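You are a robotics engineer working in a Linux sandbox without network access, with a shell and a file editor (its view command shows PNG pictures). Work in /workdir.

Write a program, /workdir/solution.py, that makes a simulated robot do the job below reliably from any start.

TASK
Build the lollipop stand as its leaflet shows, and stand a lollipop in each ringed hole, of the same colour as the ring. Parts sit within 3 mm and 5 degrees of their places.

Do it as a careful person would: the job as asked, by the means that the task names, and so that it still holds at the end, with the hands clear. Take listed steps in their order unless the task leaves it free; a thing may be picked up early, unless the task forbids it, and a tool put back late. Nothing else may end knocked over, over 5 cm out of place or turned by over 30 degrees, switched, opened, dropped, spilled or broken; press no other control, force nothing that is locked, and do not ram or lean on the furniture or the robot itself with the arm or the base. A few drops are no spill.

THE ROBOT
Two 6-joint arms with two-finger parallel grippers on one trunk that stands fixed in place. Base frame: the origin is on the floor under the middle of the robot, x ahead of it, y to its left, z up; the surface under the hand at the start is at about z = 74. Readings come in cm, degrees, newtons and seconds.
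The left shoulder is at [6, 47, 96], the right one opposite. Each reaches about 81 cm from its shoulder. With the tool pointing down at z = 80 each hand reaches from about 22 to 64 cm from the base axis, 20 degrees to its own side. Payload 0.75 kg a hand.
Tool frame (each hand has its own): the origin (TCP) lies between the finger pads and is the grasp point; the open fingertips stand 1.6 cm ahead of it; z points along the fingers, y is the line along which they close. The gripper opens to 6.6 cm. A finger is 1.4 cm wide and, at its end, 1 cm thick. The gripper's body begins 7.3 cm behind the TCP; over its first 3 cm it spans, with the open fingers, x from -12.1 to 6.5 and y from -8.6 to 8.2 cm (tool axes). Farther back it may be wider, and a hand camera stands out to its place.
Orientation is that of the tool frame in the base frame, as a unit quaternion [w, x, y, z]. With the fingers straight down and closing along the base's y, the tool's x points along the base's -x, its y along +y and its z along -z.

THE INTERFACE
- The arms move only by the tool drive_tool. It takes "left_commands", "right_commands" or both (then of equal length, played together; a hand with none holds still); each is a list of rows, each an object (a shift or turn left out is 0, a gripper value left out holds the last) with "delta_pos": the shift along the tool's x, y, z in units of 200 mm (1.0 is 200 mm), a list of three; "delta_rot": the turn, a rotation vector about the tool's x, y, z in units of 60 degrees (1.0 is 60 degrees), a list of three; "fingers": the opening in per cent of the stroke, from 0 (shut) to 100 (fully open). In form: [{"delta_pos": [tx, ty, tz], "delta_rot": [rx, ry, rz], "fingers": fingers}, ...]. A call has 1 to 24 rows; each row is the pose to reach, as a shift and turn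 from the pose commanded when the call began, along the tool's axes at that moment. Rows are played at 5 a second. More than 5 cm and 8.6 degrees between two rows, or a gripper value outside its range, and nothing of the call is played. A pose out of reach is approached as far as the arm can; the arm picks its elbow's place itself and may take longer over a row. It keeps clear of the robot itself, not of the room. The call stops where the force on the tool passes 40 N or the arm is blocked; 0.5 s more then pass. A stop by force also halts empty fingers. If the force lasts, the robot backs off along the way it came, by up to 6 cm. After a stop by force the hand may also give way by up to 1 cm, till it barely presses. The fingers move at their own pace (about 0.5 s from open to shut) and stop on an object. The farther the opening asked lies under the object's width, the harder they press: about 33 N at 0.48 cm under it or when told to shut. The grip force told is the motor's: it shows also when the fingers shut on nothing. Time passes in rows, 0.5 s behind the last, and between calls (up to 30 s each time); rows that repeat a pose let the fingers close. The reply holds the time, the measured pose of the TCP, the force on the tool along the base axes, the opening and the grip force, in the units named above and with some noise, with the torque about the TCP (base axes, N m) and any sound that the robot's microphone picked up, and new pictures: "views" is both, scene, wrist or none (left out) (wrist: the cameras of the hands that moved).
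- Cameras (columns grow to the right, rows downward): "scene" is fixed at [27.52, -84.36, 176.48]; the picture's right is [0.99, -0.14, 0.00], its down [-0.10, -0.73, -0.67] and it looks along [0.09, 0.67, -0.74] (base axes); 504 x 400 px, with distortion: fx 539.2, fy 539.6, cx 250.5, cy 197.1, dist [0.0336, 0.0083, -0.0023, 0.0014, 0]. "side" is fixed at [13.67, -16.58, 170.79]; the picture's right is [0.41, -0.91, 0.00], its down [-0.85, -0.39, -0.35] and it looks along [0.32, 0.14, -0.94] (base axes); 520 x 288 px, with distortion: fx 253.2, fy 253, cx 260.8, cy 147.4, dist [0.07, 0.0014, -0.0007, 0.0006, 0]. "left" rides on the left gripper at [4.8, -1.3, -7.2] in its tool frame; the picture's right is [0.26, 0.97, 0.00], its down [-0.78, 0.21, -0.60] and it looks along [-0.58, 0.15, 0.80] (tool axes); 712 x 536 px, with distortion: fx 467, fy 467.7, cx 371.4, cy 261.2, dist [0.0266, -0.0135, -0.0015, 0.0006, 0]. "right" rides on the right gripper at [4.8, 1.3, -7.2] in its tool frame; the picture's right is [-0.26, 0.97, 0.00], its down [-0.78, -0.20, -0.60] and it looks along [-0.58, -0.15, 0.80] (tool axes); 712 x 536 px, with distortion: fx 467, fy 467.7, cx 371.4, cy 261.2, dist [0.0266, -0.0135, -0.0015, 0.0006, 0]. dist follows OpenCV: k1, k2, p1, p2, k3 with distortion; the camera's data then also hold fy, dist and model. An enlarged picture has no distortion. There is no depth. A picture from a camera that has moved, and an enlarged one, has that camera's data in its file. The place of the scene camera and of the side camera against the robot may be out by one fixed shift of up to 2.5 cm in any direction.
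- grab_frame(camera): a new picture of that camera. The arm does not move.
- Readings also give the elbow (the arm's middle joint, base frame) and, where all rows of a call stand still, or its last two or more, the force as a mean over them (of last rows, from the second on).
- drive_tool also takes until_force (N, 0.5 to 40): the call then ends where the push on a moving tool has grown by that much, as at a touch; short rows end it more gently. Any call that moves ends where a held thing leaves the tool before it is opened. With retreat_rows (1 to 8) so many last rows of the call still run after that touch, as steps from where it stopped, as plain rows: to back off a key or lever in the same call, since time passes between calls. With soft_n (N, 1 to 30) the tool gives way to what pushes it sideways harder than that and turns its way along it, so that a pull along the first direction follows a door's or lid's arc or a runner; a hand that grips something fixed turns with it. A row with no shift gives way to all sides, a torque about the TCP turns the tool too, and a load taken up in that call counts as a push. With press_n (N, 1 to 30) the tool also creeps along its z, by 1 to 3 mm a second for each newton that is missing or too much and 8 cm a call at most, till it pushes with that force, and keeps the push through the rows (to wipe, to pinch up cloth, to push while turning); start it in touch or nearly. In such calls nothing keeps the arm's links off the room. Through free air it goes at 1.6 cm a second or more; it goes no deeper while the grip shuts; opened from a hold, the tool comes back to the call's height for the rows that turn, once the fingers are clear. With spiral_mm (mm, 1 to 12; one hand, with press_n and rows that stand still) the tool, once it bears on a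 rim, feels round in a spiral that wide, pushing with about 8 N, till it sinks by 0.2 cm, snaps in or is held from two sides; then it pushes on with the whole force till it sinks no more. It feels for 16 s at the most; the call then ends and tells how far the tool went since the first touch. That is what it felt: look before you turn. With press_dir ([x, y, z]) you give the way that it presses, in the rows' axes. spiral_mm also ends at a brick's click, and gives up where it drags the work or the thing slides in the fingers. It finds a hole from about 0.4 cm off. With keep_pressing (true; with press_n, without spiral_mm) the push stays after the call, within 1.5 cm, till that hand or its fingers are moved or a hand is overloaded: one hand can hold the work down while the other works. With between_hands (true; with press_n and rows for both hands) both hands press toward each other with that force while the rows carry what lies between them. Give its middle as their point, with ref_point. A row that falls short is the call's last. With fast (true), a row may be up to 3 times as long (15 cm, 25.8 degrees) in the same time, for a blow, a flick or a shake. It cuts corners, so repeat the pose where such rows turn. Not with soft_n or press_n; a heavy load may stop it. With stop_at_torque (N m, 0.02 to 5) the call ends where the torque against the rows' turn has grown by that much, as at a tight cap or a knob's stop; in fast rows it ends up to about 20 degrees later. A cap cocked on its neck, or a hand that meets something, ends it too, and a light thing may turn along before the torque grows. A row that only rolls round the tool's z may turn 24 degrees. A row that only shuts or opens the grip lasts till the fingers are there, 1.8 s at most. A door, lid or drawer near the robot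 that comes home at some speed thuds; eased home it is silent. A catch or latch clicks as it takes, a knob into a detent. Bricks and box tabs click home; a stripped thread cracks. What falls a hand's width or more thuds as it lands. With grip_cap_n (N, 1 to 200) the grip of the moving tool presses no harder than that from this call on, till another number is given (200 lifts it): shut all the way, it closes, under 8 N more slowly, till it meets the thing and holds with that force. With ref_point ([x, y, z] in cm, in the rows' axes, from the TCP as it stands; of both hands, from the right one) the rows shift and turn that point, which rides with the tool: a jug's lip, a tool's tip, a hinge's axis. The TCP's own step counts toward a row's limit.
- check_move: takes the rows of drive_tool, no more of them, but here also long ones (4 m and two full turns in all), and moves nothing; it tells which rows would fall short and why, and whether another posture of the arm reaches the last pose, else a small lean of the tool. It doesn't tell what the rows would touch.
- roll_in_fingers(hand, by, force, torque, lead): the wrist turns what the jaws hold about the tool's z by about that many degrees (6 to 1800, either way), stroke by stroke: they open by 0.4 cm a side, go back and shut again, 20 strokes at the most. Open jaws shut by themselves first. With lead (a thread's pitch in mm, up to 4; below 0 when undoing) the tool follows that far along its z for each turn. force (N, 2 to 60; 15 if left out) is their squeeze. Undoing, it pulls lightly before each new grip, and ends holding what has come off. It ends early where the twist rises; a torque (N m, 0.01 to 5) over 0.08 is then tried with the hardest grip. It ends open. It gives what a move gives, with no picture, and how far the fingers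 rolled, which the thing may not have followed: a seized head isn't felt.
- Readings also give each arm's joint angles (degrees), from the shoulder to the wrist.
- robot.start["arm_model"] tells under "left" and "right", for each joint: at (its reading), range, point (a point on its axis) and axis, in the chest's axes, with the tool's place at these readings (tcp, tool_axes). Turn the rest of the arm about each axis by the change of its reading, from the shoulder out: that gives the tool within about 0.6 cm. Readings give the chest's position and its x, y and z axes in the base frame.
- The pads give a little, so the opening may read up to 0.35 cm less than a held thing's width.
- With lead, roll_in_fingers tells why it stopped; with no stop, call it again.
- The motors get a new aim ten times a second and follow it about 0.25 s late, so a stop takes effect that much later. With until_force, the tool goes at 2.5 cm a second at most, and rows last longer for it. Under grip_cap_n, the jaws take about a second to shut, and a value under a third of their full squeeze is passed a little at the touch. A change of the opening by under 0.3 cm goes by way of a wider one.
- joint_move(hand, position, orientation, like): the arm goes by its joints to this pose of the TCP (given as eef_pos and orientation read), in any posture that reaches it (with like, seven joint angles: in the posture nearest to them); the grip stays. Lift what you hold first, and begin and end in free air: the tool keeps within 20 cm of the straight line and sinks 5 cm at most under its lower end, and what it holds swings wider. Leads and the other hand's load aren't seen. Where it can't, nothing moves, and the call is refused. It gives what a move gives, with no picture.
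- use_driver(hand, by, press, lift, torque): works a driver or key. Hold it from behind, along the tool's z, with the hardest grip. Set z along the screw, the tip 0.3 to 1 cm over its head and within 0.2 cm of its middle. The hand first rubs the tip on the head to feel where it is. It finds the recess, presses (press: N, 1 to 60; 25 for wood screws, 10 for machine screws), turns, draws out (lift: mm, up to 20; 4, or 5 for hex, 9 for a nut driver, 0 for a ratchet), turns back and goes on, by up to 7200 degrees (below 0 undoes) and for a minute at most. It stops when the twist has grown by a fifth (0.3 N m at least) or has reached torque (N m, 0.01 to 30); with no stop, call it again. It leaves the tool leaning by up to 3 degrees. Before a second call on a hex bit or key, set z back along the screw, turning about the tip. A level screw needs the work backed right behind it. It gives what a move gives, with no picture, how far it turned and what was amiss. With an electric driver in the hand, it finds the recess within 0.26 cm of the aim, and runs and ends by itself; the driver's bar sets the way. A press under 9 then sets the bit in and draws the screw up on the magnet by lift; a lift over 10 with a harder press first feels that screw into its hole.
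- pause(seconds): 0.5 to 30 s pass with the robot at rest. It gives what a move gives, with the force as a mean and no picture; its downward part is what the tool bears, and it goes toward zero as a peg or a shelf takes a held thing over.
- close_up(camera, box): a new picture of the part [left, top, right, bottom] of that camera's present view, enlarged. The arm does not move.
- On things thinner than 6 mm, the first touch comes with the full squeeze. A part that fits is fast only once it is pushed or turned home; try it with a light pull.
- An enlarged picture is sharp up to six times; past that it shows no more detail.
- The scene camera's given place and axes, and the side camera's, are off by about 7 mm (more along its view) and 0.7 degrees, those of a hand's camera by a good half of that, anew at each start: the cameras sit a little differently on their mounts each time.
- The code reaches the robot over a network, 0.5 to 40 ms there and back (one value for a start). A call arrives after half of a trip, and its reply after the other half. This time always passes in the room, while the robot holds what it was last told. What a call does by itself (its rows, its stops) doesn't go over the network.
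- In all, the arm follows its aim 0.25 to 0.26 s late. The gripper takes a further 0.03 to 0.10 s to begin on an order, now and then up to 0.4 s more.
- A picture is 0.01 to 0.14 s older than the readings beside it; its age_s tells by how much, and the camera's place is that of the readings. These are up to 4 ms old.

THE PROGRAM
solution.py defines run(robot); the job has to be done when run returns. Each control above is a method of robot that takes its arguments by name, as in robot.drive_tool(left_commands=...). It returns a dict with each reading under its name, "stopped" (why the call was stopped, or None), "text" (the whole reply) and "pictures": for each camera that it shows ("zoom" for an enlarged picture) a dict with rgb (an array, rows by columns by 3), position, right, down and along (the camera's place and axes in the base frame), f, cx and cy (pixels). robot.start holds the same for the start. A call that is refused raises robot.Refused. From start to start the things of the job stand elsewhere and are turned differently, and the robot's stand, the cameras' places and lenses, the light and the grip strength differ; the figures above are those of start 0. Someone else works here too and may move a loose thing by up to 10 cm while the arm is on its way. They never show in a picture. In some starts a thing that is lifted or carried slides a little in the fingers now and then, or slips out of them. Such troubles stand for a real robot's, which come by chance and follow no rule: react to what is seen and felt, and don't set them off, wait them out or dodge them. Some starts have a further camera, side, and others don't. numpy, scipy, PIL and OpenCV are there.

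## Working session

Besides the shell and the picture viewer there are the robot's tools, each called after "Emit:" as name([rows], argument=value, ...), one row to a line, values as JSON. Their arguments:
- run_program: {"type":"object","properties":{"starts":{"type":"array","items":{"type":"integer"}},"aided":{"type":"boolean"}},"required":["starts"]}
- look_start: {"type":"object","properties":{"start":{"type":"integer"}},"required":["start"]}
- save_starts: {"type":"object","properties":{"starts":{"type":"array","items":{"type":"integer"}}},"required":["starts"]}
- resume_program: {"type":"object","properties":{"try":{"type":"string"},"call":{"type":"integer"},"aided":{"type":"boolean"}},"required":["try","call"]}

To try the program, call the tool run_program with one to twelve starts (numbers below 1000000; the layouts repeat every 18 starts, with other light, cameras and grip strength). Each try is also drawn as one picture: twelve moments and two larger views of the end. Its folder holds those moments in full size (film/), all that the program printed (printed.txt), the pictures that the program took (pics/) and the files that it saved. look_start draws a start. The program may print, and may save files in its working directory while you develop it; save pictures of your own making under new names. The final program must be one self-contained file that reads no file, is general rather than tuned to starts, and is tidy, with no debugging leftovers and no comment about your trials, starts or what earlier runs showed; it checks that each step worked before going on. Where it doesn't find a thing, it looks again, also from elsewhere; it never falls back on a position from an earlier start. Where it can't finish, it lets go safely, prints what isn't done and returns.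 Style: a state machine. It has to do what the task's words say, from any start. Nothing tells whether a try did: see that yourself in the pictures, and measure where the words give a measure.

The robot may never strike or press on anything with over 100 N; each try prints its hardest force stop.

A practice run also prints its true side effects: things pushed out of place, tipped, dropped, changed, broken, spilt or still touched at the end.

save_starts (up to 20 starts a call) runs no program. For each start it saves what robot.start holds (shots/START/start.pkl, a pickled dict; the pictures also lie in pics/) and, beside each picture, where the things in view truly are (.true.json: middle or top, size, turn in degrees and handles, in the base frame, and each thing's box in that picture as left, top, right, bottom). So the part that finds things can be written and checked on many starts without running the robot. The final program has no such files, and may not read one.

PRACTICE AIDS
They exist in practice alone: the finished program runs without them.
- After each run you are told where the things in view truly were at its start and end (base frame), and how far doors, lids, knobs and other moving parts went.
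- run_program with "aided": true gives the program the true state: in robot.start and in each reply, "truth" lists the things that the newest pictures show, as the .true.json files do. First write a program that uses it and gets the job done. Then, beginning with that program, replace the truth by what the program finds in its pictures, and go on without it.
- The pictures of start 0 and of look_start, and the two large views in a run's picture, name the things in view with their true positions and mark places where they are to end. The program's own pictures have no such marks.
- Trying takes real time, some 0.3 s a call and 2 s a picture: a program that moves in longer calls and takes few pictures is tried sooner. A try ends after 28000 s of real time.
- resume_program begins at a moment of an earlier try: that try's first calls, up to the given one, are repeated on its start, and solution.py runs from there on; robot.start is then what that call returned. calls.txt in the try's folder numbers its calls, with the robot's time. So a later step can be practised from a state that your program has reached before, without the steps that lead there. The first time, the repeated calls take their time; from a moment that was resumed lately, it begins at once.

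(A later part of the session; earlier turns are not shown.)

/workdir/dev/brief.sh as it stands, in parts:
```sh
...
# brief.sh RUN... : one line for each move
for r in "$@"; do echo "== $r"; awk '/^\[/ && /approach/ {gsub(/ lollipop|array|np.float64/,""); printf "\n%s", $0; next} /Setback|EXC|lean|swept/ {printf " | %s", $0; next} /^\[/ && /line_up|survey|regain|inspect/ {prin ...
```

Emit:
run_program(starts=[274,280,281,282,283,284,285,286,287,288])

```text
start 274: the program ran to its end; ended at 811 s after 334 calls; force stops 0; side effects: none; picture: runs/069_start274/film.png
truly, at the start (base frame, cm): stand post middle [36.5, -21.8, 79.5], turned -114.0 degrees; stand post middle [33.6, -28.2, 79.5], turned -114.0 degrees; stand shelf middle [28.8, -5.0, 74.9], turned -99.0 degrees; lollipop sign middle [43.5, -28.8, 80.7], turned -114.0 degrees; purple lollipop middle [56.8, 26.6, 74.9], turned 39.0 degrees; blue lollipop middle [34.9, 27.2, 74.9], turned -75.0 degrees; pink lollipop middle [44.2, 10.7, 76.0], turned 150.0 degrees; red lollipop middle [48.9, 27.3, 74.9], turned -122.0 degrees; yellow lollipop middle [32.0, 21.4, 78.8], turned -99.0 degrees; green lollipop middle [53.4, -12.6, 74.9], turned 30.0 degrees; orange lollipop middle [54.5, 9.0, 74.9], turned -40.0 degrees; brown lollipop middle [38.4, 14.7, 78.8], turned -129.0 degrees; stand base middle [41.8, -3.5, 75.3], turned -90.0 degrees; lollipop holder middle [41.8, 18.0, 75.0], turned -90.0 degrees; parts holder middle [39.2, -26.8, 75.0], turned -114.0 degrees; folded orange t-shirt middle [42.0, 44.5, 77.1], turned -89.0 degrees
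truly, at the end (base frame, cm): stand post middle [45.3, 5.1, 80.1], turned -35.0 degrees; stand post middle [45.3, -12.0, 80.1], turned -143.0 degrees; stand shelf middle [45.2, -3.5, 84.5], turned -90.0 degrees; lollipop sign middle [46.9, -3.4, 90.1], turned -90.0 degrees; purple lollipop middle [44.1, 1.4, 88.4], turned 92.0 degrees; blue lollipop middle [44.6, -3.2, 88.4], turned 93.0 degrees; pink lollipop middle [44.3, -8.2, 88.4], turned 107.0 degrees; red lollipop middle [38.1, 4.1, 79.2], turned 35.0 degrees; yellow lollipop middle [37.9, -0.8, 79.2], turned 155.0 degrees; green lollipop middle [38.2, -6.1, 79.2], turned 40.0 degrees; orange lollipop middle [37.9, -11.1, 79.2], turned 46.0 degrees; folded orange t-shirt middle [42.0, 44.5, 77.1], turned -89.0 degrees; green toffee middle [39.5, -48.7, 75.2], turned -96.0 degrees; purple toffee middle [39.9, -53.9, 75.2], turned 134.0 degrees; purple toffee middle [32.0, -48.0, 75.2], turned 172.0 degrees; green toffee middle [32.1, -53.1, 75.2], turned 77.0 degrees
[170 418s] Setback: the tip of the pink lollipop is not to be seen.
[334 812s] The stand is built and filled.
filled 11
[334 812s] real 846 s, cpu 49 s

start 280: the program ran to its end; ended at 746 s after 303 calls; force stops 0; side effects: none; picture: runs/069_start280/film.png
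truly, at the start (base frame, cm): stand post middle [51.8, -26.4, 79.5], turned -83.0 degrees; stand post middle [52.7, -33.4, 79.5], turned -83.0 degrees; stand shelf middle [38.6, -15.1, 74.9], turned 87.0 degrees; lollipop sign middle [61.4, -28.7, 80.7], turned -83.0 degrees; purple lollipop middle [65.0, 23.6, 74.9], turned -130.0 degrees; blue lollipop middle [36.9, 23.6, 74.9], turned -27.0 degrees; pink lollipop middle [42.5, 9.5, 74.9], turned -72.0 degrees; red lollipop middle [50.3, 29.2, 74.9], turned 158.0 degrees; yellow lollipop middle [63.0, -14.5, 74.9], turned -120.0 degrees; green lollipop middle [41.6, 4.8, 74.9], turned -13.0 degrees; orange lollipop middle [62.1, 29.9, 74.9], turned -96.0 degrees; brown lollipop middle [48.4, 14.7, 78.8], turned -129.0 degrees; stand base middle [51.8, -3.5, 75.3], turned -90.0 degrees; lollipop holder middle [51.8, 18.0, 75.0], turned -90.0 degrees; parts holder middle [56.7, -29.3, 75.0], turned -83.0 degrees; green toffee middle [43.5, -42.5, 75.2], turned -89.0 degrees
truly, at the end (base frame, cm): stand post middle [55.3, 5.1, 80.1], turned -42.0 degrees; stand post middle [55.3, -12.1, 80.1], turned -53.0 degrees; stand shelf middle [55.3, -3.5, 84.5], turned -90.0 degrees; lollipop sign middle [56.6, -3.4, 90.1], turned -90.0 degrees; purple lollipop middle [54.5, 1.6, 88.4], turned 85.0 degrees; blue lollipop middle [54.4, -3.1, 88.4], turned 81.0 degrees; pink lollipop middle [54.1, -8.5, 88.4], turned 74.0 degrees; red lollipop middle [48.0, 3.9, 79.2], turned 85.0 degrees; yellow lollipop middle [47.9, -0.9, 79.2], turned 97.0 degrees; green lollipop middle [48.4, -6.0, 79.2], turned 92.0 degrees; orange lollipop middle [48.0, -10.9, 79.2], turned 57.0 degrees; purple toffee middle [42.0, -48.0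, 75.2], turned 172.0 degrees; green toffee middle [43.5, -58.1, 75.2], turned -106.0 degrees; folded orange t-shirt middle [52.0, 44.5, 77.1], turned -89.0 degrees; green toffee middle [43.5, -42.5, 75.2], turned -89.0 degrees; purple toffee middle [41.5, -62.7, 75.2], turned 168.0 degrees
[303 746s] The stand is built and filled.
filled 11
[303 746s] real 815 s, cpu 45 s

start 281: the program ran to its end; ended at 947 s after 379 calls; force stops 0; side effects: none; picture: runs/069_start281/film.png
truly, at the start (base frame, cm): stand post middle [47.8, -25.3, 79.5], turned -92.0 degrees; stand post middle [47.6, -32.3, 79.5], turned -92.0 degrees; stand shelf middle [35.4, -14.2, 74.9], turned -92.0 degrees; lollipop sign middle [57.0, -29.0, 80.7], turned -92.0 degrees; purple lollipop middle [45.2, 28.1, 74.9], turned -78.0 degrees; blue lollipop middle [68.9, 21.0, 74.9], turned 73.0 degrees; pink lollipop middle [33.2, 9.0, 74.9], turned -178.0 degrees; red lollipop middle [58.2, -12.2, 74.9], turned -47.0 degrees; yellow lollipop middle [36.5, 21.3, 74.9], turned 72.0 degrees; green lollipop middle [31.7, 23.5, 74.9], turned -110.0 degrees; orange lollipop middle [58.0, -5.2, 74.9], turned 103.0 degrees; brown lollipop middle [43.4, 9.7, 78.8], turned -129.0 degrees; purple toffee middle [36.5, -67.7, 75.2], turned 168.0 degrees; green toffee middle [37.3, -74.0, 75.2], turned 99.0 degrees; lollipop holder middle [46.8, 13.0, 75.0], turned -90.0 degrees; green toffee middle [38.5, -63.1, 75.2], turned -106.0 degrees
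truly, at the end (base frame, cm): stand post middle [50.3, 0.1, 80.1], turned -42.0 degrees; stand post middle [50.3, -17.1, 80.1], turned 78.0 degrees; stand shelf middle [50.3, -8.5, 84.5], turned -90.0 degrees; lollipop sign middle [52.0, -8.6, 90.1], turned -90.0 degrees; purple lollipop middle [49.6, -3.8, 88.4], turned -23.0 degrees; blue lollipop middle [49.2, -8.7, 88.4], turned 86.0 degrees; pink lollipop middle [49.9, -13.5, 88.4], turned 73.0 degrees; red lollipop middle [43.3, -1.0, 79.2], turned 87.0 degrees; yellow lollipop middle [43.1, -6.0, 79.2], turned 62.0 degrees; green lollipop middle [43.4, -11.0, 79.2], turned 89.0 degrees; orange lollipop middle [42.9, -15.8, 79.2], turned 51.0 degrees; purple toffee middle [37.0, -53.0, 75.2], turned 172.0 degrees; green toffee middle [38.5, -47.5, 75.2], turned -89.0 degrees; green toffee middle [37.1, -58.1, 75.2], turned 77.0 degrees; green toffee middle [44.5, -53.7, 75.2], turned -96.0 degrees; purple toffee middle [46.4, -49.0, 75.2], turned -11.0 degrees
[379 947s] The stand is built and filled.
filled 11
[379 947s] real 1024 s, cpu 79 s

start 282: the program ran to its end; ended at 739 s after 316 calls; force stops 0; side effects: none; picture: runs/069_start282/film.png
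truly, at the start (base frame, cm): stand post middle [41.1, -16.9, 79.5], turned -123.0 degrees; stand post middle [37.3, -22.8, 79.5], turned -123.0 degrees; stand shelf middle [31.6, 0.0, 74.9], turned -94.0 degrees; lollipop sign middle [47.0, -24.8, 80.7], turned -123.0 degrees; purple lollipop middle [31.5, 21.5, 74.9], turned -142.0 degrees; blue lollipop middle [57.0, 33.0, 74.9], turned -50.0 degrees; pink lollipop middle [34.6, 31.4, 74.9], turned -77.0 degrees; red lollipop middle [42.4, 33.1, 74.9], turned 72.0 degrees; yellow lollipop middle [69.1, 29.3, 74.9], turned 118.0 degrees; green lollipop middle [57.7, -1.5, 74.9], turned -142.0 degrees; orange lollipop middle [31.0, 15.4, 74.9], turned -138.0 degrees; stand base middle [46.8, 1.5, 75.3], turned -90.0 degrees; brown lollipop middle [43.4, 19.7, 78.8], turned -129.0 degrees; parts holder middle [43.0, -22.3, 75.0], turned -123.0 degrees; lollipop holder middle [46.8, 23.0, 75.0], turned -90.0 degrees; folded orange t-shirt middle [47.0, 49.5, 77.1], turned -89.0 degrees
truly, at the end (base frame, cm): stand post middle [50.3, 10.1, 80.1], turned -81.0 degrees; stand post middle [50.3, -7.1, 80.1], turned -69.0 degrees; stand shelf middle [50.2, 1.5, 84.5], turned -90.0 degrees; lollipop sign middle [51.5, 1.6, 90.1], turned -90.0 degrees; purple lollipop middle [49.1, 6.6, 88.4], turned 92.0 degrees; blue lollipop middle [49.5, 1.5, 88.4], turned 88.0 degrees; pink lollipop middle [49.6, -3.8, 88.4], turned 78.0 degrees; red lollipop middle [43.2, 9.0, 79.2], turned 84.0 degrees; yellow lollipop middle [43.3, 3.9, 79.2], turned 62.0 degrees; green lollipop middle [43.1, -1.0, 79.2], turned 88.0 degrees; orange lollipop middle [43.0, -6.1, 79.2], turned 62.0 degrees; folded orange t-shirt middle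 [47.0, 49.5, 77.1], turned -89.0 degrees; green toffee middle [38.5, -53.1, 75.2], turned -106.0 degrees; green toffee middle [37.1, -48.1, 75.2], turned 77.0 degrees; purple toffee middle [36.5, -57.7, 75.2], turned 168.0 degrees; purple toffee middle [37.0, -43.0, 75.2], turned 172.0 degrees
[316 740s] The stand is built and filled.
filled 11
[316 740s] real 824 s, cpu 49 s

start 283: the program ran to its end; ended at 1025 s after 401 calls; force stops 0; side effects: none; picture: runs/069_start283/film.png
truly, at the start (base frame, cm): stand post middle [33.6, -30.5, 79.5], turned -70.0 degrees; stand post middle [36.0, -37.1, 79.5], turned -70.0 degrees; stand shelf middle [35.3, -4.7, 74.9], turned -94.0 degrees; lollipop sign middle [43.5, -30.7, 80.7], turned -70.0 degrees; purple lollipop middle [60.1, 7.2, 75.3], turned -59.0 degrees; blue lollipop middle [36.5, 23.0, 74.9], turned 81.0 degrees; pink lollipop middle [30.9, 13.3, 74.9], turned -12.0 degrees; red lollipop middle [46.6, 24.4, 74.9], turned -19.0 degrees; yellow lollipop middle [64.4, 17.5, 74.9], turned 104.0 degrees; green lollipop middle [63.5, 26.7, 74.9], turned 164.0 degrees; orange lollipop middle [30.6, 24.2, 74.9], turned 40.0 degrees; brown lollipop middle [43.4, 9.7, 78.8], turned -129.0 degrees; stand base middle [46.8, -8.5, 75.3], turned -90.0 degrees; lollipop holder middle [46.8, 13.0, 75.0], turned -90.0 degrees; parts holder middle [39.0, -32.3, 75.0], turned -70.0 degrees; folded orange t-shirt middle [47.0, 39.5, 77.1], turned -89.0 degrees
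truly, at the end (base frame, cm): stand post middle [50.3, 0.1, 80.1], turned -108.0 degrees; stand post middle [50.3, -17.1, 80.1], turned 60.0 degrees; stand shelf middle [50.3, -8.5, 84.5], turned -90.0 degrees; lollipop sign middle [52.0, -8.5, 90.1], turned -90.0 degrees; purple lollipop middle [49.3, -3.5, 88.4], turned 88.0 degrees; blue lollipop middle [49.3, -8.2, 88.4], turned 70.0 degrees; pink lollipop middle [49.7, -13.2, 88.4], turned 94.0 degrees; red lollipop middle [43.2, -1.1, 79.2], turned 68.0 degrees; yellow lollipop middle [43.2, -6.0, 79.2], turned 65.0 degrees; green lollipop middle [42.9, -10.9, 79.2], turned 82.0 degrees; orange lollipop middle [42.9, -15.9, 79.2], turned 50.0 degrees; purple toffee middle [37.0, -53.0, 75.2], turned 172.0 degrees; green toffee middle [38.5, -47.5, 75.2], turned -89.0 degrees; green toffee middle [37.1, -58.1, 75.2], turned 77.0 degrees; green toffee middle [44.5, -53.7, 75.2], turned -96.0 degrees; folded orange t-shirt middle [47.7, 40.0, 77.1], turned -87.0 degrees
[401 1025s] The stand is built and filled.
filled 11
[401 1025s] real 1031 s, cpu 83 s

start 284: the program ran to its end; ended at 815 s after 330 calls; force stops 0; side effects: none; picture: runs/069_start284/film.png
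truly, at the start (base frame, cm): stand post middle [40.3, -26.9, 79.5], turned -109.0 degrees; stand post middle [38.0, -33.5, 79.5], turned -109.0 degrees; stand shelf middle [30.3, -9.5, 74.9], turned -90.0 degrees; lollipop sign middle [47.8, -33.3, 80.7], turned -109.0 degrees; purple lollipop middle [46.8, 20.4, 74.9], turned 113.0 degrees; blue lollipop middle [37.1, -3.1, 74.9], turned -24.0 degrees; pink lollipop middle [58.6, 0.1, 74.9], turned -175.0 degrees; red lollipop middle [71.6, 18.6, 74.9], turned -158.0 degrees; yellow lollipop middle [42.9, 24.1, 74.9], turned -92.0 degrees; green lollipop middle [30.7, 9.8, 74.9], turned 178.0 degrees; orange lollipop middle [58.4, -4.6, 74.9], turned 71.0 degrees; brown lollipop middle [43.4, 9.7, 78.8], turned -129.0 degrees; stand base middle [46.8, -8.5, 75.3], turned -90.0 degrees; parts holder middle [43.4, -31.7, 75.0], turned -109.0 degrees; lollipop holder middle [46.8, 13.0, 75.0], turned -90.0 degrees; lollipop leaflet middle [73.2, -8.5, 87.3], turned -90.0 degrees
truly, at the end (base frame, cm): stand post middle [50.3, 0.1, 80.1], turned -41.0 degrees; stand post middle [50.3, -17.1, 80.1], turned 40.0 degrees; stand shelf middle [50.3, -8.5, 84.5], turned -90.0 degrees; lollipop sign middle [51.5, -8.4, 90.1], turned -90.0 degrees; purple lollipop middle [49.7, -3.3, 88.4], turned 108.0 degrees; blue lollipop middle [49.2, -8.8, 88.4], turned 90.0 degrees; pink lollipop middle [49.3, -13.4, 88.4], turned 68.0 degrees; red lollipop middle [43.1, -0.8, 79.2], turned 73.0 degrees; yellow lollipop middle [43.2, -6.0, 79.2], turned 32.0 degrees; green lollipop middle [43.1, -11.0, 79.2], turned 46.0 degrees; orange lollipop middle [42.9, -15.8, 79.2], turned 99.0 degrees; purple toffee middle [37.0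, -53.0, 75.2], turned 172.0 degrees; green toffee middle [38.5, -47.5, 75.2], turned -89.0 degrees; green toffee middle [37.1, -58.1, 75.2], turned 77.0 degrees; green toffee middle [44.5, -53.7, 75.2], turned -96.0 degrees; purple toffee middle [46.4, -49.0, 75.2], turned -11.0 degrees
[330 815s] The stand is built and filled.
filled 11
[330 815s] real 874 s, cpu 48 s

start 285: the program ran to its end; ended at 775 s after 323 calls; force stops 0; side effects: none; picture: runs/069_start285/film.png
truly, at the start (base frame, cm): stand post middle [43.8, -29.1, 79.5], turned -82.0 degrees; stand post middle [44.8, -36.0, 79.5], turned -82.0 degrees; stand shelf middle [34.2, -18.8, 74.9], turned 77.0 degrees; lollipop sign middle [53.5, -31.3, 80.7], turned -82.0 degrees; purple lollipop middle [52.9, 22.9, 74.9], turned 115.0 degrees; blue lollipop middle [33.2, 0.9, 74.9], turned -27.0 degrees; pink lollipop middle [34.8, 22.6, 74.9], turned -105.0 degrees; red lollipop middle [41.3, 23.3, 74.9], turned 76.0 degrees; yellow lollipop middle [58.3, -11.9, 74.9], turned 144.0 degrees; green lollipop middle [65.3, 17.8, 74.9], turned 142.0 degrees; orange lollipop middle [30.7, 20.6, 74.9], turned -93.0 degrees; brown lollipop middle [43.4, 9.7, 78.8], turned -129.0 degrees; lollipop holder middle [46.8, 13.0, 75.0], turned -90.0 degrees; stand base middle [46.8, -8.5, 75.3], turned -90.0 degrees; parts holder middle [48.8, -31.9, 75.0], turned -82.0 degrees; folded orange t-shirt middle [47.0, 39.5, 77.1], turned -89.0 degrees
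truly, at the end (base frame, cm): stand post middle [50.3, 0.1, 80.1], turned -19.0 degrees; stand post middle [50.3, -17.0, 80.1], turned 169.0 degrees; stand shelf middle [50.4, -8.5, 84.5], turned -90.0 degrees; lollipop sign middle [51.9, -8.4, 90.1], turned -90.0 degrees; purple lollipop middle [49.8, -3.7, 88.4], turned 76.0 degrees; blue lollipop middle [49.6, -8.8, 88.4], turned 91.0 degrees; pink lollipop middle [49.7, -13.2, 88.4], turned 86.0 degrees; red lollipop middle [43.0, -1.2, 79.2], turned 67.0 degrees; yellow lollipop middle [43.3, -5.8, 79.2], turned 83.0 degrees; green lollipop middle [43.2, -11.0, 79.2], turned 61.0 degrees; orange lollipop middle [43.2, -15.9, 79.2], turned 75.0 degrees; purple toffee middle [37.0, -53.0, 75.2], turned 172.0 degrees; green toffee middle [38.5, -47.5, 75.2], turned -89.0 degrees; green toffee middle [37.1, -58.1, 75.2], turned 77.0 degrees; green toffee middle [44.5, -53.7, 75.2], turned -96.0 degrees; purple toffee middle [46.4, -49.0, 75.2], turned -11.0 degrees
[323 775s] The stand is built and filled.
filled 11
[323 775s] real 857 s, cpu 44 s

start 286: the program ran to its end; ended at 776 s after 321 calls; force stops 0; side effects: none; picture: runs/069_start286/film.png
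truly, at the start (base frame, cm): stand post middle [42.9, -26.9, 79.5], turned -98.0 degrees; stand post middle [41.9, -33.9, 79.5], turned -98.0 degrees; stand shelf middle [32.8, -11.0, 74.9], turned -96.0 degrees; lollipop sign middle [51.5, -31.7, 80.7], turned -98.0 degrees; purple lollipop middle [59.2, -6.9, 75.0], turned -90.0 degrees; blue lollipop middle [31.3, 21.3, 74.9], turned -45.0 degrees; pink lollipop middle [45.3, 24.4, 74.9], turned -160.0 degrees; red lollipop middle [31.4, 7.2, 74.9], turned -33.0 degrees; yellow lollipop middle [52.6, 24.2, 74.9], turned -146.0 degrees; green lollipop middle [58.7, -16.2, 74.9], turned 162.0 degrees; orange lollipop middle [66.0, 22.7, 74.9], turned -142.0 degrees; brown lollipop middle [43.4, 9.7, 78.8], turned -129.0 degrees; lollipop holder middle [46.8, 13.0, 75.0], turned -90.0 degrees; stand base middle [46.8, -8.5, 75.3], turned -90.0 degrees; folded orange t-shirt middle [47.0, 39.5, 77.1], turned -89.0 degrees; folded orange t-shirt middle [47.3, 40.0, 75.0], turned -91.0 degrees
truly, at the end (base frame, cm): stand post middle [50.3, 0.1, 80.1], turned 12.0 degrees; stand post middle [50.3, -17.1, 80.1], turned 140.0 degrees; stand shelf middle [50.3, -8.5, 84.5], turned -90.0 degrees; lollipop sign middle [51.6, -8.5, 90.1], turned -90.0 degrees; purple lollipop middle [49.7, -3.4, 88.4], turned 109.0 degrees; blue lollipop middle [49.2, -8.5, 88.4], turned 73.0 degrees; pink lollipop middle [49.8, -13.7, 88.4], turned 73.0 degrees; red lollipop middle [42.9, -0.9, 79.2], turned 80.0 degrees; yellow lollipop middle [43.1, -6.0, 79.2], turned 67.0 degrees; green lollipop middle [43.2, -10.8, 79.2], turned 90.0 degrees; orange lollipop middle [43.3, -16.1, 79.2], turned 52.0 degrees; purple toffee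 middle [37.0, -53.0, 75.2], turned 172.0 degrees; green toffee middle [38.5, -47.5, 75.2], turned -89.0 degrees; green toffee middle [44.5, -53.7, 75.2], turned -96.0 degrees; folded orange t-shirt middle [47.0, 39.5, 77.1], turned -89.0 degrees; purple toffee middle [46.4, -49.0, 75.2], turned -11.0 degrees
[321 776s] The stand is built and filled.
filled 11
[321 776s] real 846 s, cpu 47 s

start 287: the program ran to its end; ended at 1079 s after 437 calls; force stops 0; side effects: none; picture: runs/069_start287/film.png
truly, at the start (base frame, cm): stand post middle [45.3, -26.0, 79.5], turned -91.0 degrees; stand post middle [45.2, -33.0, 79.5], turned -91.0 degrees; stand shelf middle [32.3, -9.8, 74.9], turned -97.0 degrees; lollipop sign middle [54.5, -29.6, 80.7], turned -91.0 degrees; purple lollipop middle [68.1, 22.9, 74.9], turned 35.0 degrees; blue lollipop middle [43.1, 23.4, 74.9], turned -116.0 degrees; pink lollipop middle [57.0, -7.3, 74.9], turned 158.0 degrees; red lollipop middle [43.4, 24.9, 75.2], turned -160.0 degrees; yellow lollipop middle [34.1, 24.5, 74.9], turned -107.0 degrees; green lollipop middle [57.2, -13.0, 74.9], turned -39.0 degrees; orange lollipop middle [54.3, 8.4, 74.9], turned 165.0 degrees; brown lollipop middle [38.0, 8.8, 78.8], turned -129.0 degrees; lollipop holder middle [41.4, 12.0, 75.0], turned -90.0 degrees; stand base middle [46.8, -8.5, 75.3], turned -90.0 degrees; parts holder middle [49.8, -29.5, 75.0], turned -91.0 degrees; folded orange t-shirt middle [47.0, 39.5, 77.1], turned -89.0 degrees
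truly, at the end (base frame, cm): stand post middle [50.3, -17.1, 80.1], turned 145.0 degrees; stand post middle [50.3, 0.1, 80.1], turned -43.0 degrees; stand shelf middle [50.2, -8.5, 84.5], turned -90.0 degrees; lollipop sign middle [51.8, -8.4, 90.1], turned -90.0 degrees; purple lollipop middle [49.2, -3.2, 88.4], turned 78.0 degrees; blue lollipop middle [49.3, -8.8, 88.4], turned 68.0 degrees; pink lollipop middle [49.4, -13.9, 88.4], turned 70.0 degrees; red lollipop middle [43.0, -1.0, 79.2], turned 110.0 degrees; yellow lollipop middle [43.3, -6.1, 79.2], turned 39.0 degrees; green lollipop middle [43.1, -11.0, 79.2], turned 76.0 degrees; orange lollipop middle [43.2, -16.2, 79.2], turned 85.0 degrees; purple toffee middle [37.0, -53.0, 75.2], turned 172.0 degrees; green toffee middle [38.5, -47.5, 75.2], turned -89.0 degrees; green toffee middle [37.1, -58.1, 75.2], turned 77.0 degrees; green toffee middle [44.5, -53.7, 75.2], turned -96.0 degrees; purple toffee middle [46.4, -49.0, 75.2], turned -11.0 degrees
[314 791s] Setback: the tip of the purple lollipop is not to be seen.
[437 1079s] The stand is built and filled.
filled 11
[437 1079s] real 1151 s, cpu 87 s

start 288: the program ran to its end; ended at 758 s after 310 calls; force stops 0; side effects: none; picture: runs/069_start288/film.png
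truly, at the start (base frame, cm): stand post middle [49.1, -21.3, 79.5], turned -83.0 degrees; stand post middle [49.9, -28.3, 79.5], turned -83.0 degrees; stand shelf middle [37.3, -27.2, 74.9], turned -76.0 degrees; lollipop sign middle [58.7, -23.7, 80.7], turned -83.0 degrees; purple lollipop middle [50.0, 28.0, 74.9], turned -96.0 degrees; blue lollipop middle [36.4, 24.6, 74.9], turned -91.0 degrees; pink lollipop middle [66.7, 29.2, 74.9], turned -139.0 degrees; red lollipop middle [37.8, 27.6, 74.9], turned 121.0 degrees; yellow lollipop middle [66.0, 21.8, 74.9], turned -108.0 degrees; green lollipop middle [54.9, 34.6, 74.9], turned -76.0 degrees; orange lollipop middle [31.9, 11.4, 74.9], turned 176.0 degrees; stand base middle [46.8, -3.5, 75.3], turned -90.0 degrees; brown lollipop middle [43.4, 14.7, 78.8], turned -129.0 degrees; lollipop holder middle [46.8, 18.0, 75.0], turned -90.0 degrees; parts holder middle [54.0, -24.3, 75.0], turned -83.0 degrees; folded orange t-shirt middle [47.0, 44.5, 77.1], turned -89.0 degrees
truly, at the end (base frame, cm): stand post middle [50.3, 5.1, 80.1], turned 40.0 degrees; stand post middle [50.3, -12.1, 80.1], turned -82.0 degrees; stand shelf middle [50.3, -3.4, 84.5], turned -90.0 degrees; lollipop sign middle [51.5, -3.4, 90.1], turned -90.0 degrees; purple lollipop middle [49.2, 1.7, 88.4], turned 87.0 degrees; blue lollipop middle [49.7, -3.6, 88.4], turned 82.0 degrees; pink lollipop middle [49.6, -8.2, 88.4], turned 72.0 degrees; red lollipop middle [43.2, 3.9, 79.2], turned 87.0 degrees; yellow lollipop middle [43.1, -0.8, 79.2], turned 63.0 degrees; green lollipop middle [43.2, -6.1, 79.2], turned -46.0 degrees; orange lollipop middle [43.1, -11.0, 79.2], turned 118.0 degrees; green toffee middle [37.1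, -53.1, 75.2], turned 77.0 degrees; purple toffee middle [37.0, -48.0, 75.2], turned 172.0 degrees; green toffee middle [38.5, -58.1, 75.2], turned -106.0 degrees; folded orange t-shirt middle [47.0, 44.7, 77.1], turned -88.0 degrees; green toffee middle [44.5, -48.7, 75.2], turned -96.0 degrees
[310 758s] The stand is built and filled.
filled 11
[310 758s] real 836 s, cpu 49 s
```

```bash
cd /workdir; for r in runs/069_*; do echo $r $(grep "lean \[" $r/log.txt | tail -1 | sed 's/np.float64//g'); done; ls runs/069_start284 runs/069_start284/film; cat runs/069_start284/printed.txt; grep -n -B12 -A6 "Setback" runs/069_start274/log.txt | cut -c1-170;  grep -n -B14 -A3 "Setback" runs/069_start287/log.txt | cut -c1-170
```

```text
runs/069_start274 lean [(-3.9857540362852575), (1.5138209986389057)]
runs/069_start280 lean [(4.174700837060769), (-2.008126452274638)]
runs/069_start281 lean [(4.405226155096997), (1.42181307398549)]
runs/069_start282 lean [(4.335641327738685), (-1.4827096614413335)]
runs/069_start283 lean [(4.75736675271375), (-2.5166301583500257), (-3.4710003706984907), (2.47000250384437)]
runs/069_start284 lean [(4.573234230594963), (-2.1969315652687413)]
runs/069_start285 lean [(0.45876347832772524)]
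runs/069_start286 lean [(4.6122569355428595), (-1.5272645922267856)]
runs/069_start287 lean [(0.3262486121899144)]
runs/069_start288 lean [(4.291070332971032), (-2.067751390507027)]
runs/069_start284:
calls.txt
film
film.png
fits.pkl
log.pkl
log.txt
pics
printed.txt
solution.py
states.pkl
views.pkl

runs/069_start284/film:
00_0s.png
01_32s.png
02_68s.png
03_106s.png
04_139s.png
05_179s.png
06_260s.png
07_326s.png
08_407s.png
09_509s.png
10_701s.png
11_815s.png
[330 815s] The stand is built and filled.
filled 11
[330 815s] real 874 s, cpu 48 s
158-     fit59 pink lollipop turn [1.6 1.  0. ] move [ 0.01 -0.01 -0.02] head 19/28 stick 15/22 tip 3/6
159-     fit60 shelf turn [-0.  -0.  -0.1] move [-0.05  0.04  0.01] pink 32/36 rim 14/21
160-     tip at [0.41 0.56 0.  ] beside [ 0.26  0.86 -0.  ] pitch 58.8 [-0.07  0.01  0.72]
161-     fit61 pink lollipop turn [-1.4 -1.2 -0. ] move [ 0.02 -0.02 -0.04] head 20/29 stick 22/22 tip 5/6
162-     fit62 shelf turn [-0.  0. -0.] move [0.04 0.   0.01] pink 31/36 rim 13/17
163-     tip at [0.04 1.12 0.  ] beside [ 0.26  0.86 -0.  ] pitch 59.9 [-0.05 -0.01  0.68]
164-     fit63 pink lollipop turn [ 0.  0. -0.] move [ 0.    0.   -0.01] head 19/29
165-     fit64 shelf turn [-0. -0.  0.] move [-0.02 -0.03  0.02] pink 33/36 rim 13/19
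166-     tip at [0.29 0.93 0.  ] beside [ 0.26  0.86 -0.  ] pitch 59.9 [-0.05 -0.01  0.68]
167-     fit65 pink lollipop turn [-0.  0. -0.] move [-0.   -0.    0.01] head 20/28
168-     fit66 shelf turn [-0. -0. -0.] move [0.02 0.02 0.02] pink 32/36 rim 15/23
169-     tip at [0.33 0.79 0.  ] beside [ 0.26  0.86 -0.  ] pitch 59.9 [-0.05 -0.01  0.69]
170:Setback: the tip of the pink lollipop is not to be seen.
171-[170 418s] recover 
172-[171 420s] regain 
173-     fit67 base turn [ 0.  -0.   0.2] move [ 0.08 -0.03 -0.  ] green 72/72 orange 72/72 red 36/72 rim 139/192 yellow 72/72
174-     fit68 pink lollipop turn [-0.1  0.1  0. ] move [ 0.01  0.01 -0.05] head 23/30 stick 20/24 tip 6/6
175-[177 436s] carry 
176-[178 438s] line_up 
270-[308 772s] carry 
271-[310 782s] line_up 
272-     fit89 purple lollipop turn [-0.7 -5.  -0. ] move [-0.1   0.01  0.21] head 24/29 stick 33/38 tip 1/6
273-     fit90 shelf turn [ 0.  -0.   0.1] move [ 0.05 -0.03  0.03] purple 29/36 rim 13/14
274-     tip at [-0.44  1.27  0.  ] beside [ 0.15  0.89 -0.  ] pitch 85.6 [-0.1   0.05  0.84]
275-     fit91 purple lollipop turn [0.7 3.7 0. ] move [-0.02  0.01  0.05] head 24/29 stick 36/36 tip 6/6
276-     fit92 shelf turn [ 0.  -0.  -0.3] move [-0.02 -0.01  0.03] blue 0/2 purple 33/36 rim 13/13
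277-     tip at [0.66 0.53 0.  ] beside [ 0.15  0.89 -0.  ] pitch 81.8 [-0.12  0.07  0.88]
278-     fit93 purple lollipop turn [-0.6 -3.2 -0.1] move [ 0.    0.   -0.01] head 24/29 stick 31/36 tip 1/6
279-     fit94 shelf turn [ 0.  -0.   0.2] move [0.01 0.02 0.03] purple 28/36 rim 12/13
280-     tip at [-0.45  1.37  0.  ] beside [ 0.15  0.89 -0.  ] pitch 85.0 [-0.12  0.07  0.88]
281-     fit95 purple lollipop turn [0.5 3.3 0. ] move [ 0.01  0.01 -0.02] head 22/29 stick 35/36 tip 6/6
282-     fit96 shelf turn [ 0. -0. -0.] move [-0.02 -0.01  0.03] purple 33/36 rim 13/13
283-     tip at [0.51 0.68 0.  ] beside [ 0.15  0.89 -0.  ] pitch 81.7 [-0.11  0.08  0.86]
284:Setback: the tip of the purple lollipop is not to be seen.
285-[314 791s] recover 
286-[315 793s] regain 
287-     fit97 base turn [-0.  0. -0.] move [0.06 0.03 0.  ] green 72/72 orange 72/72 red 72/72 rim 172/201 yellow 72/72
```

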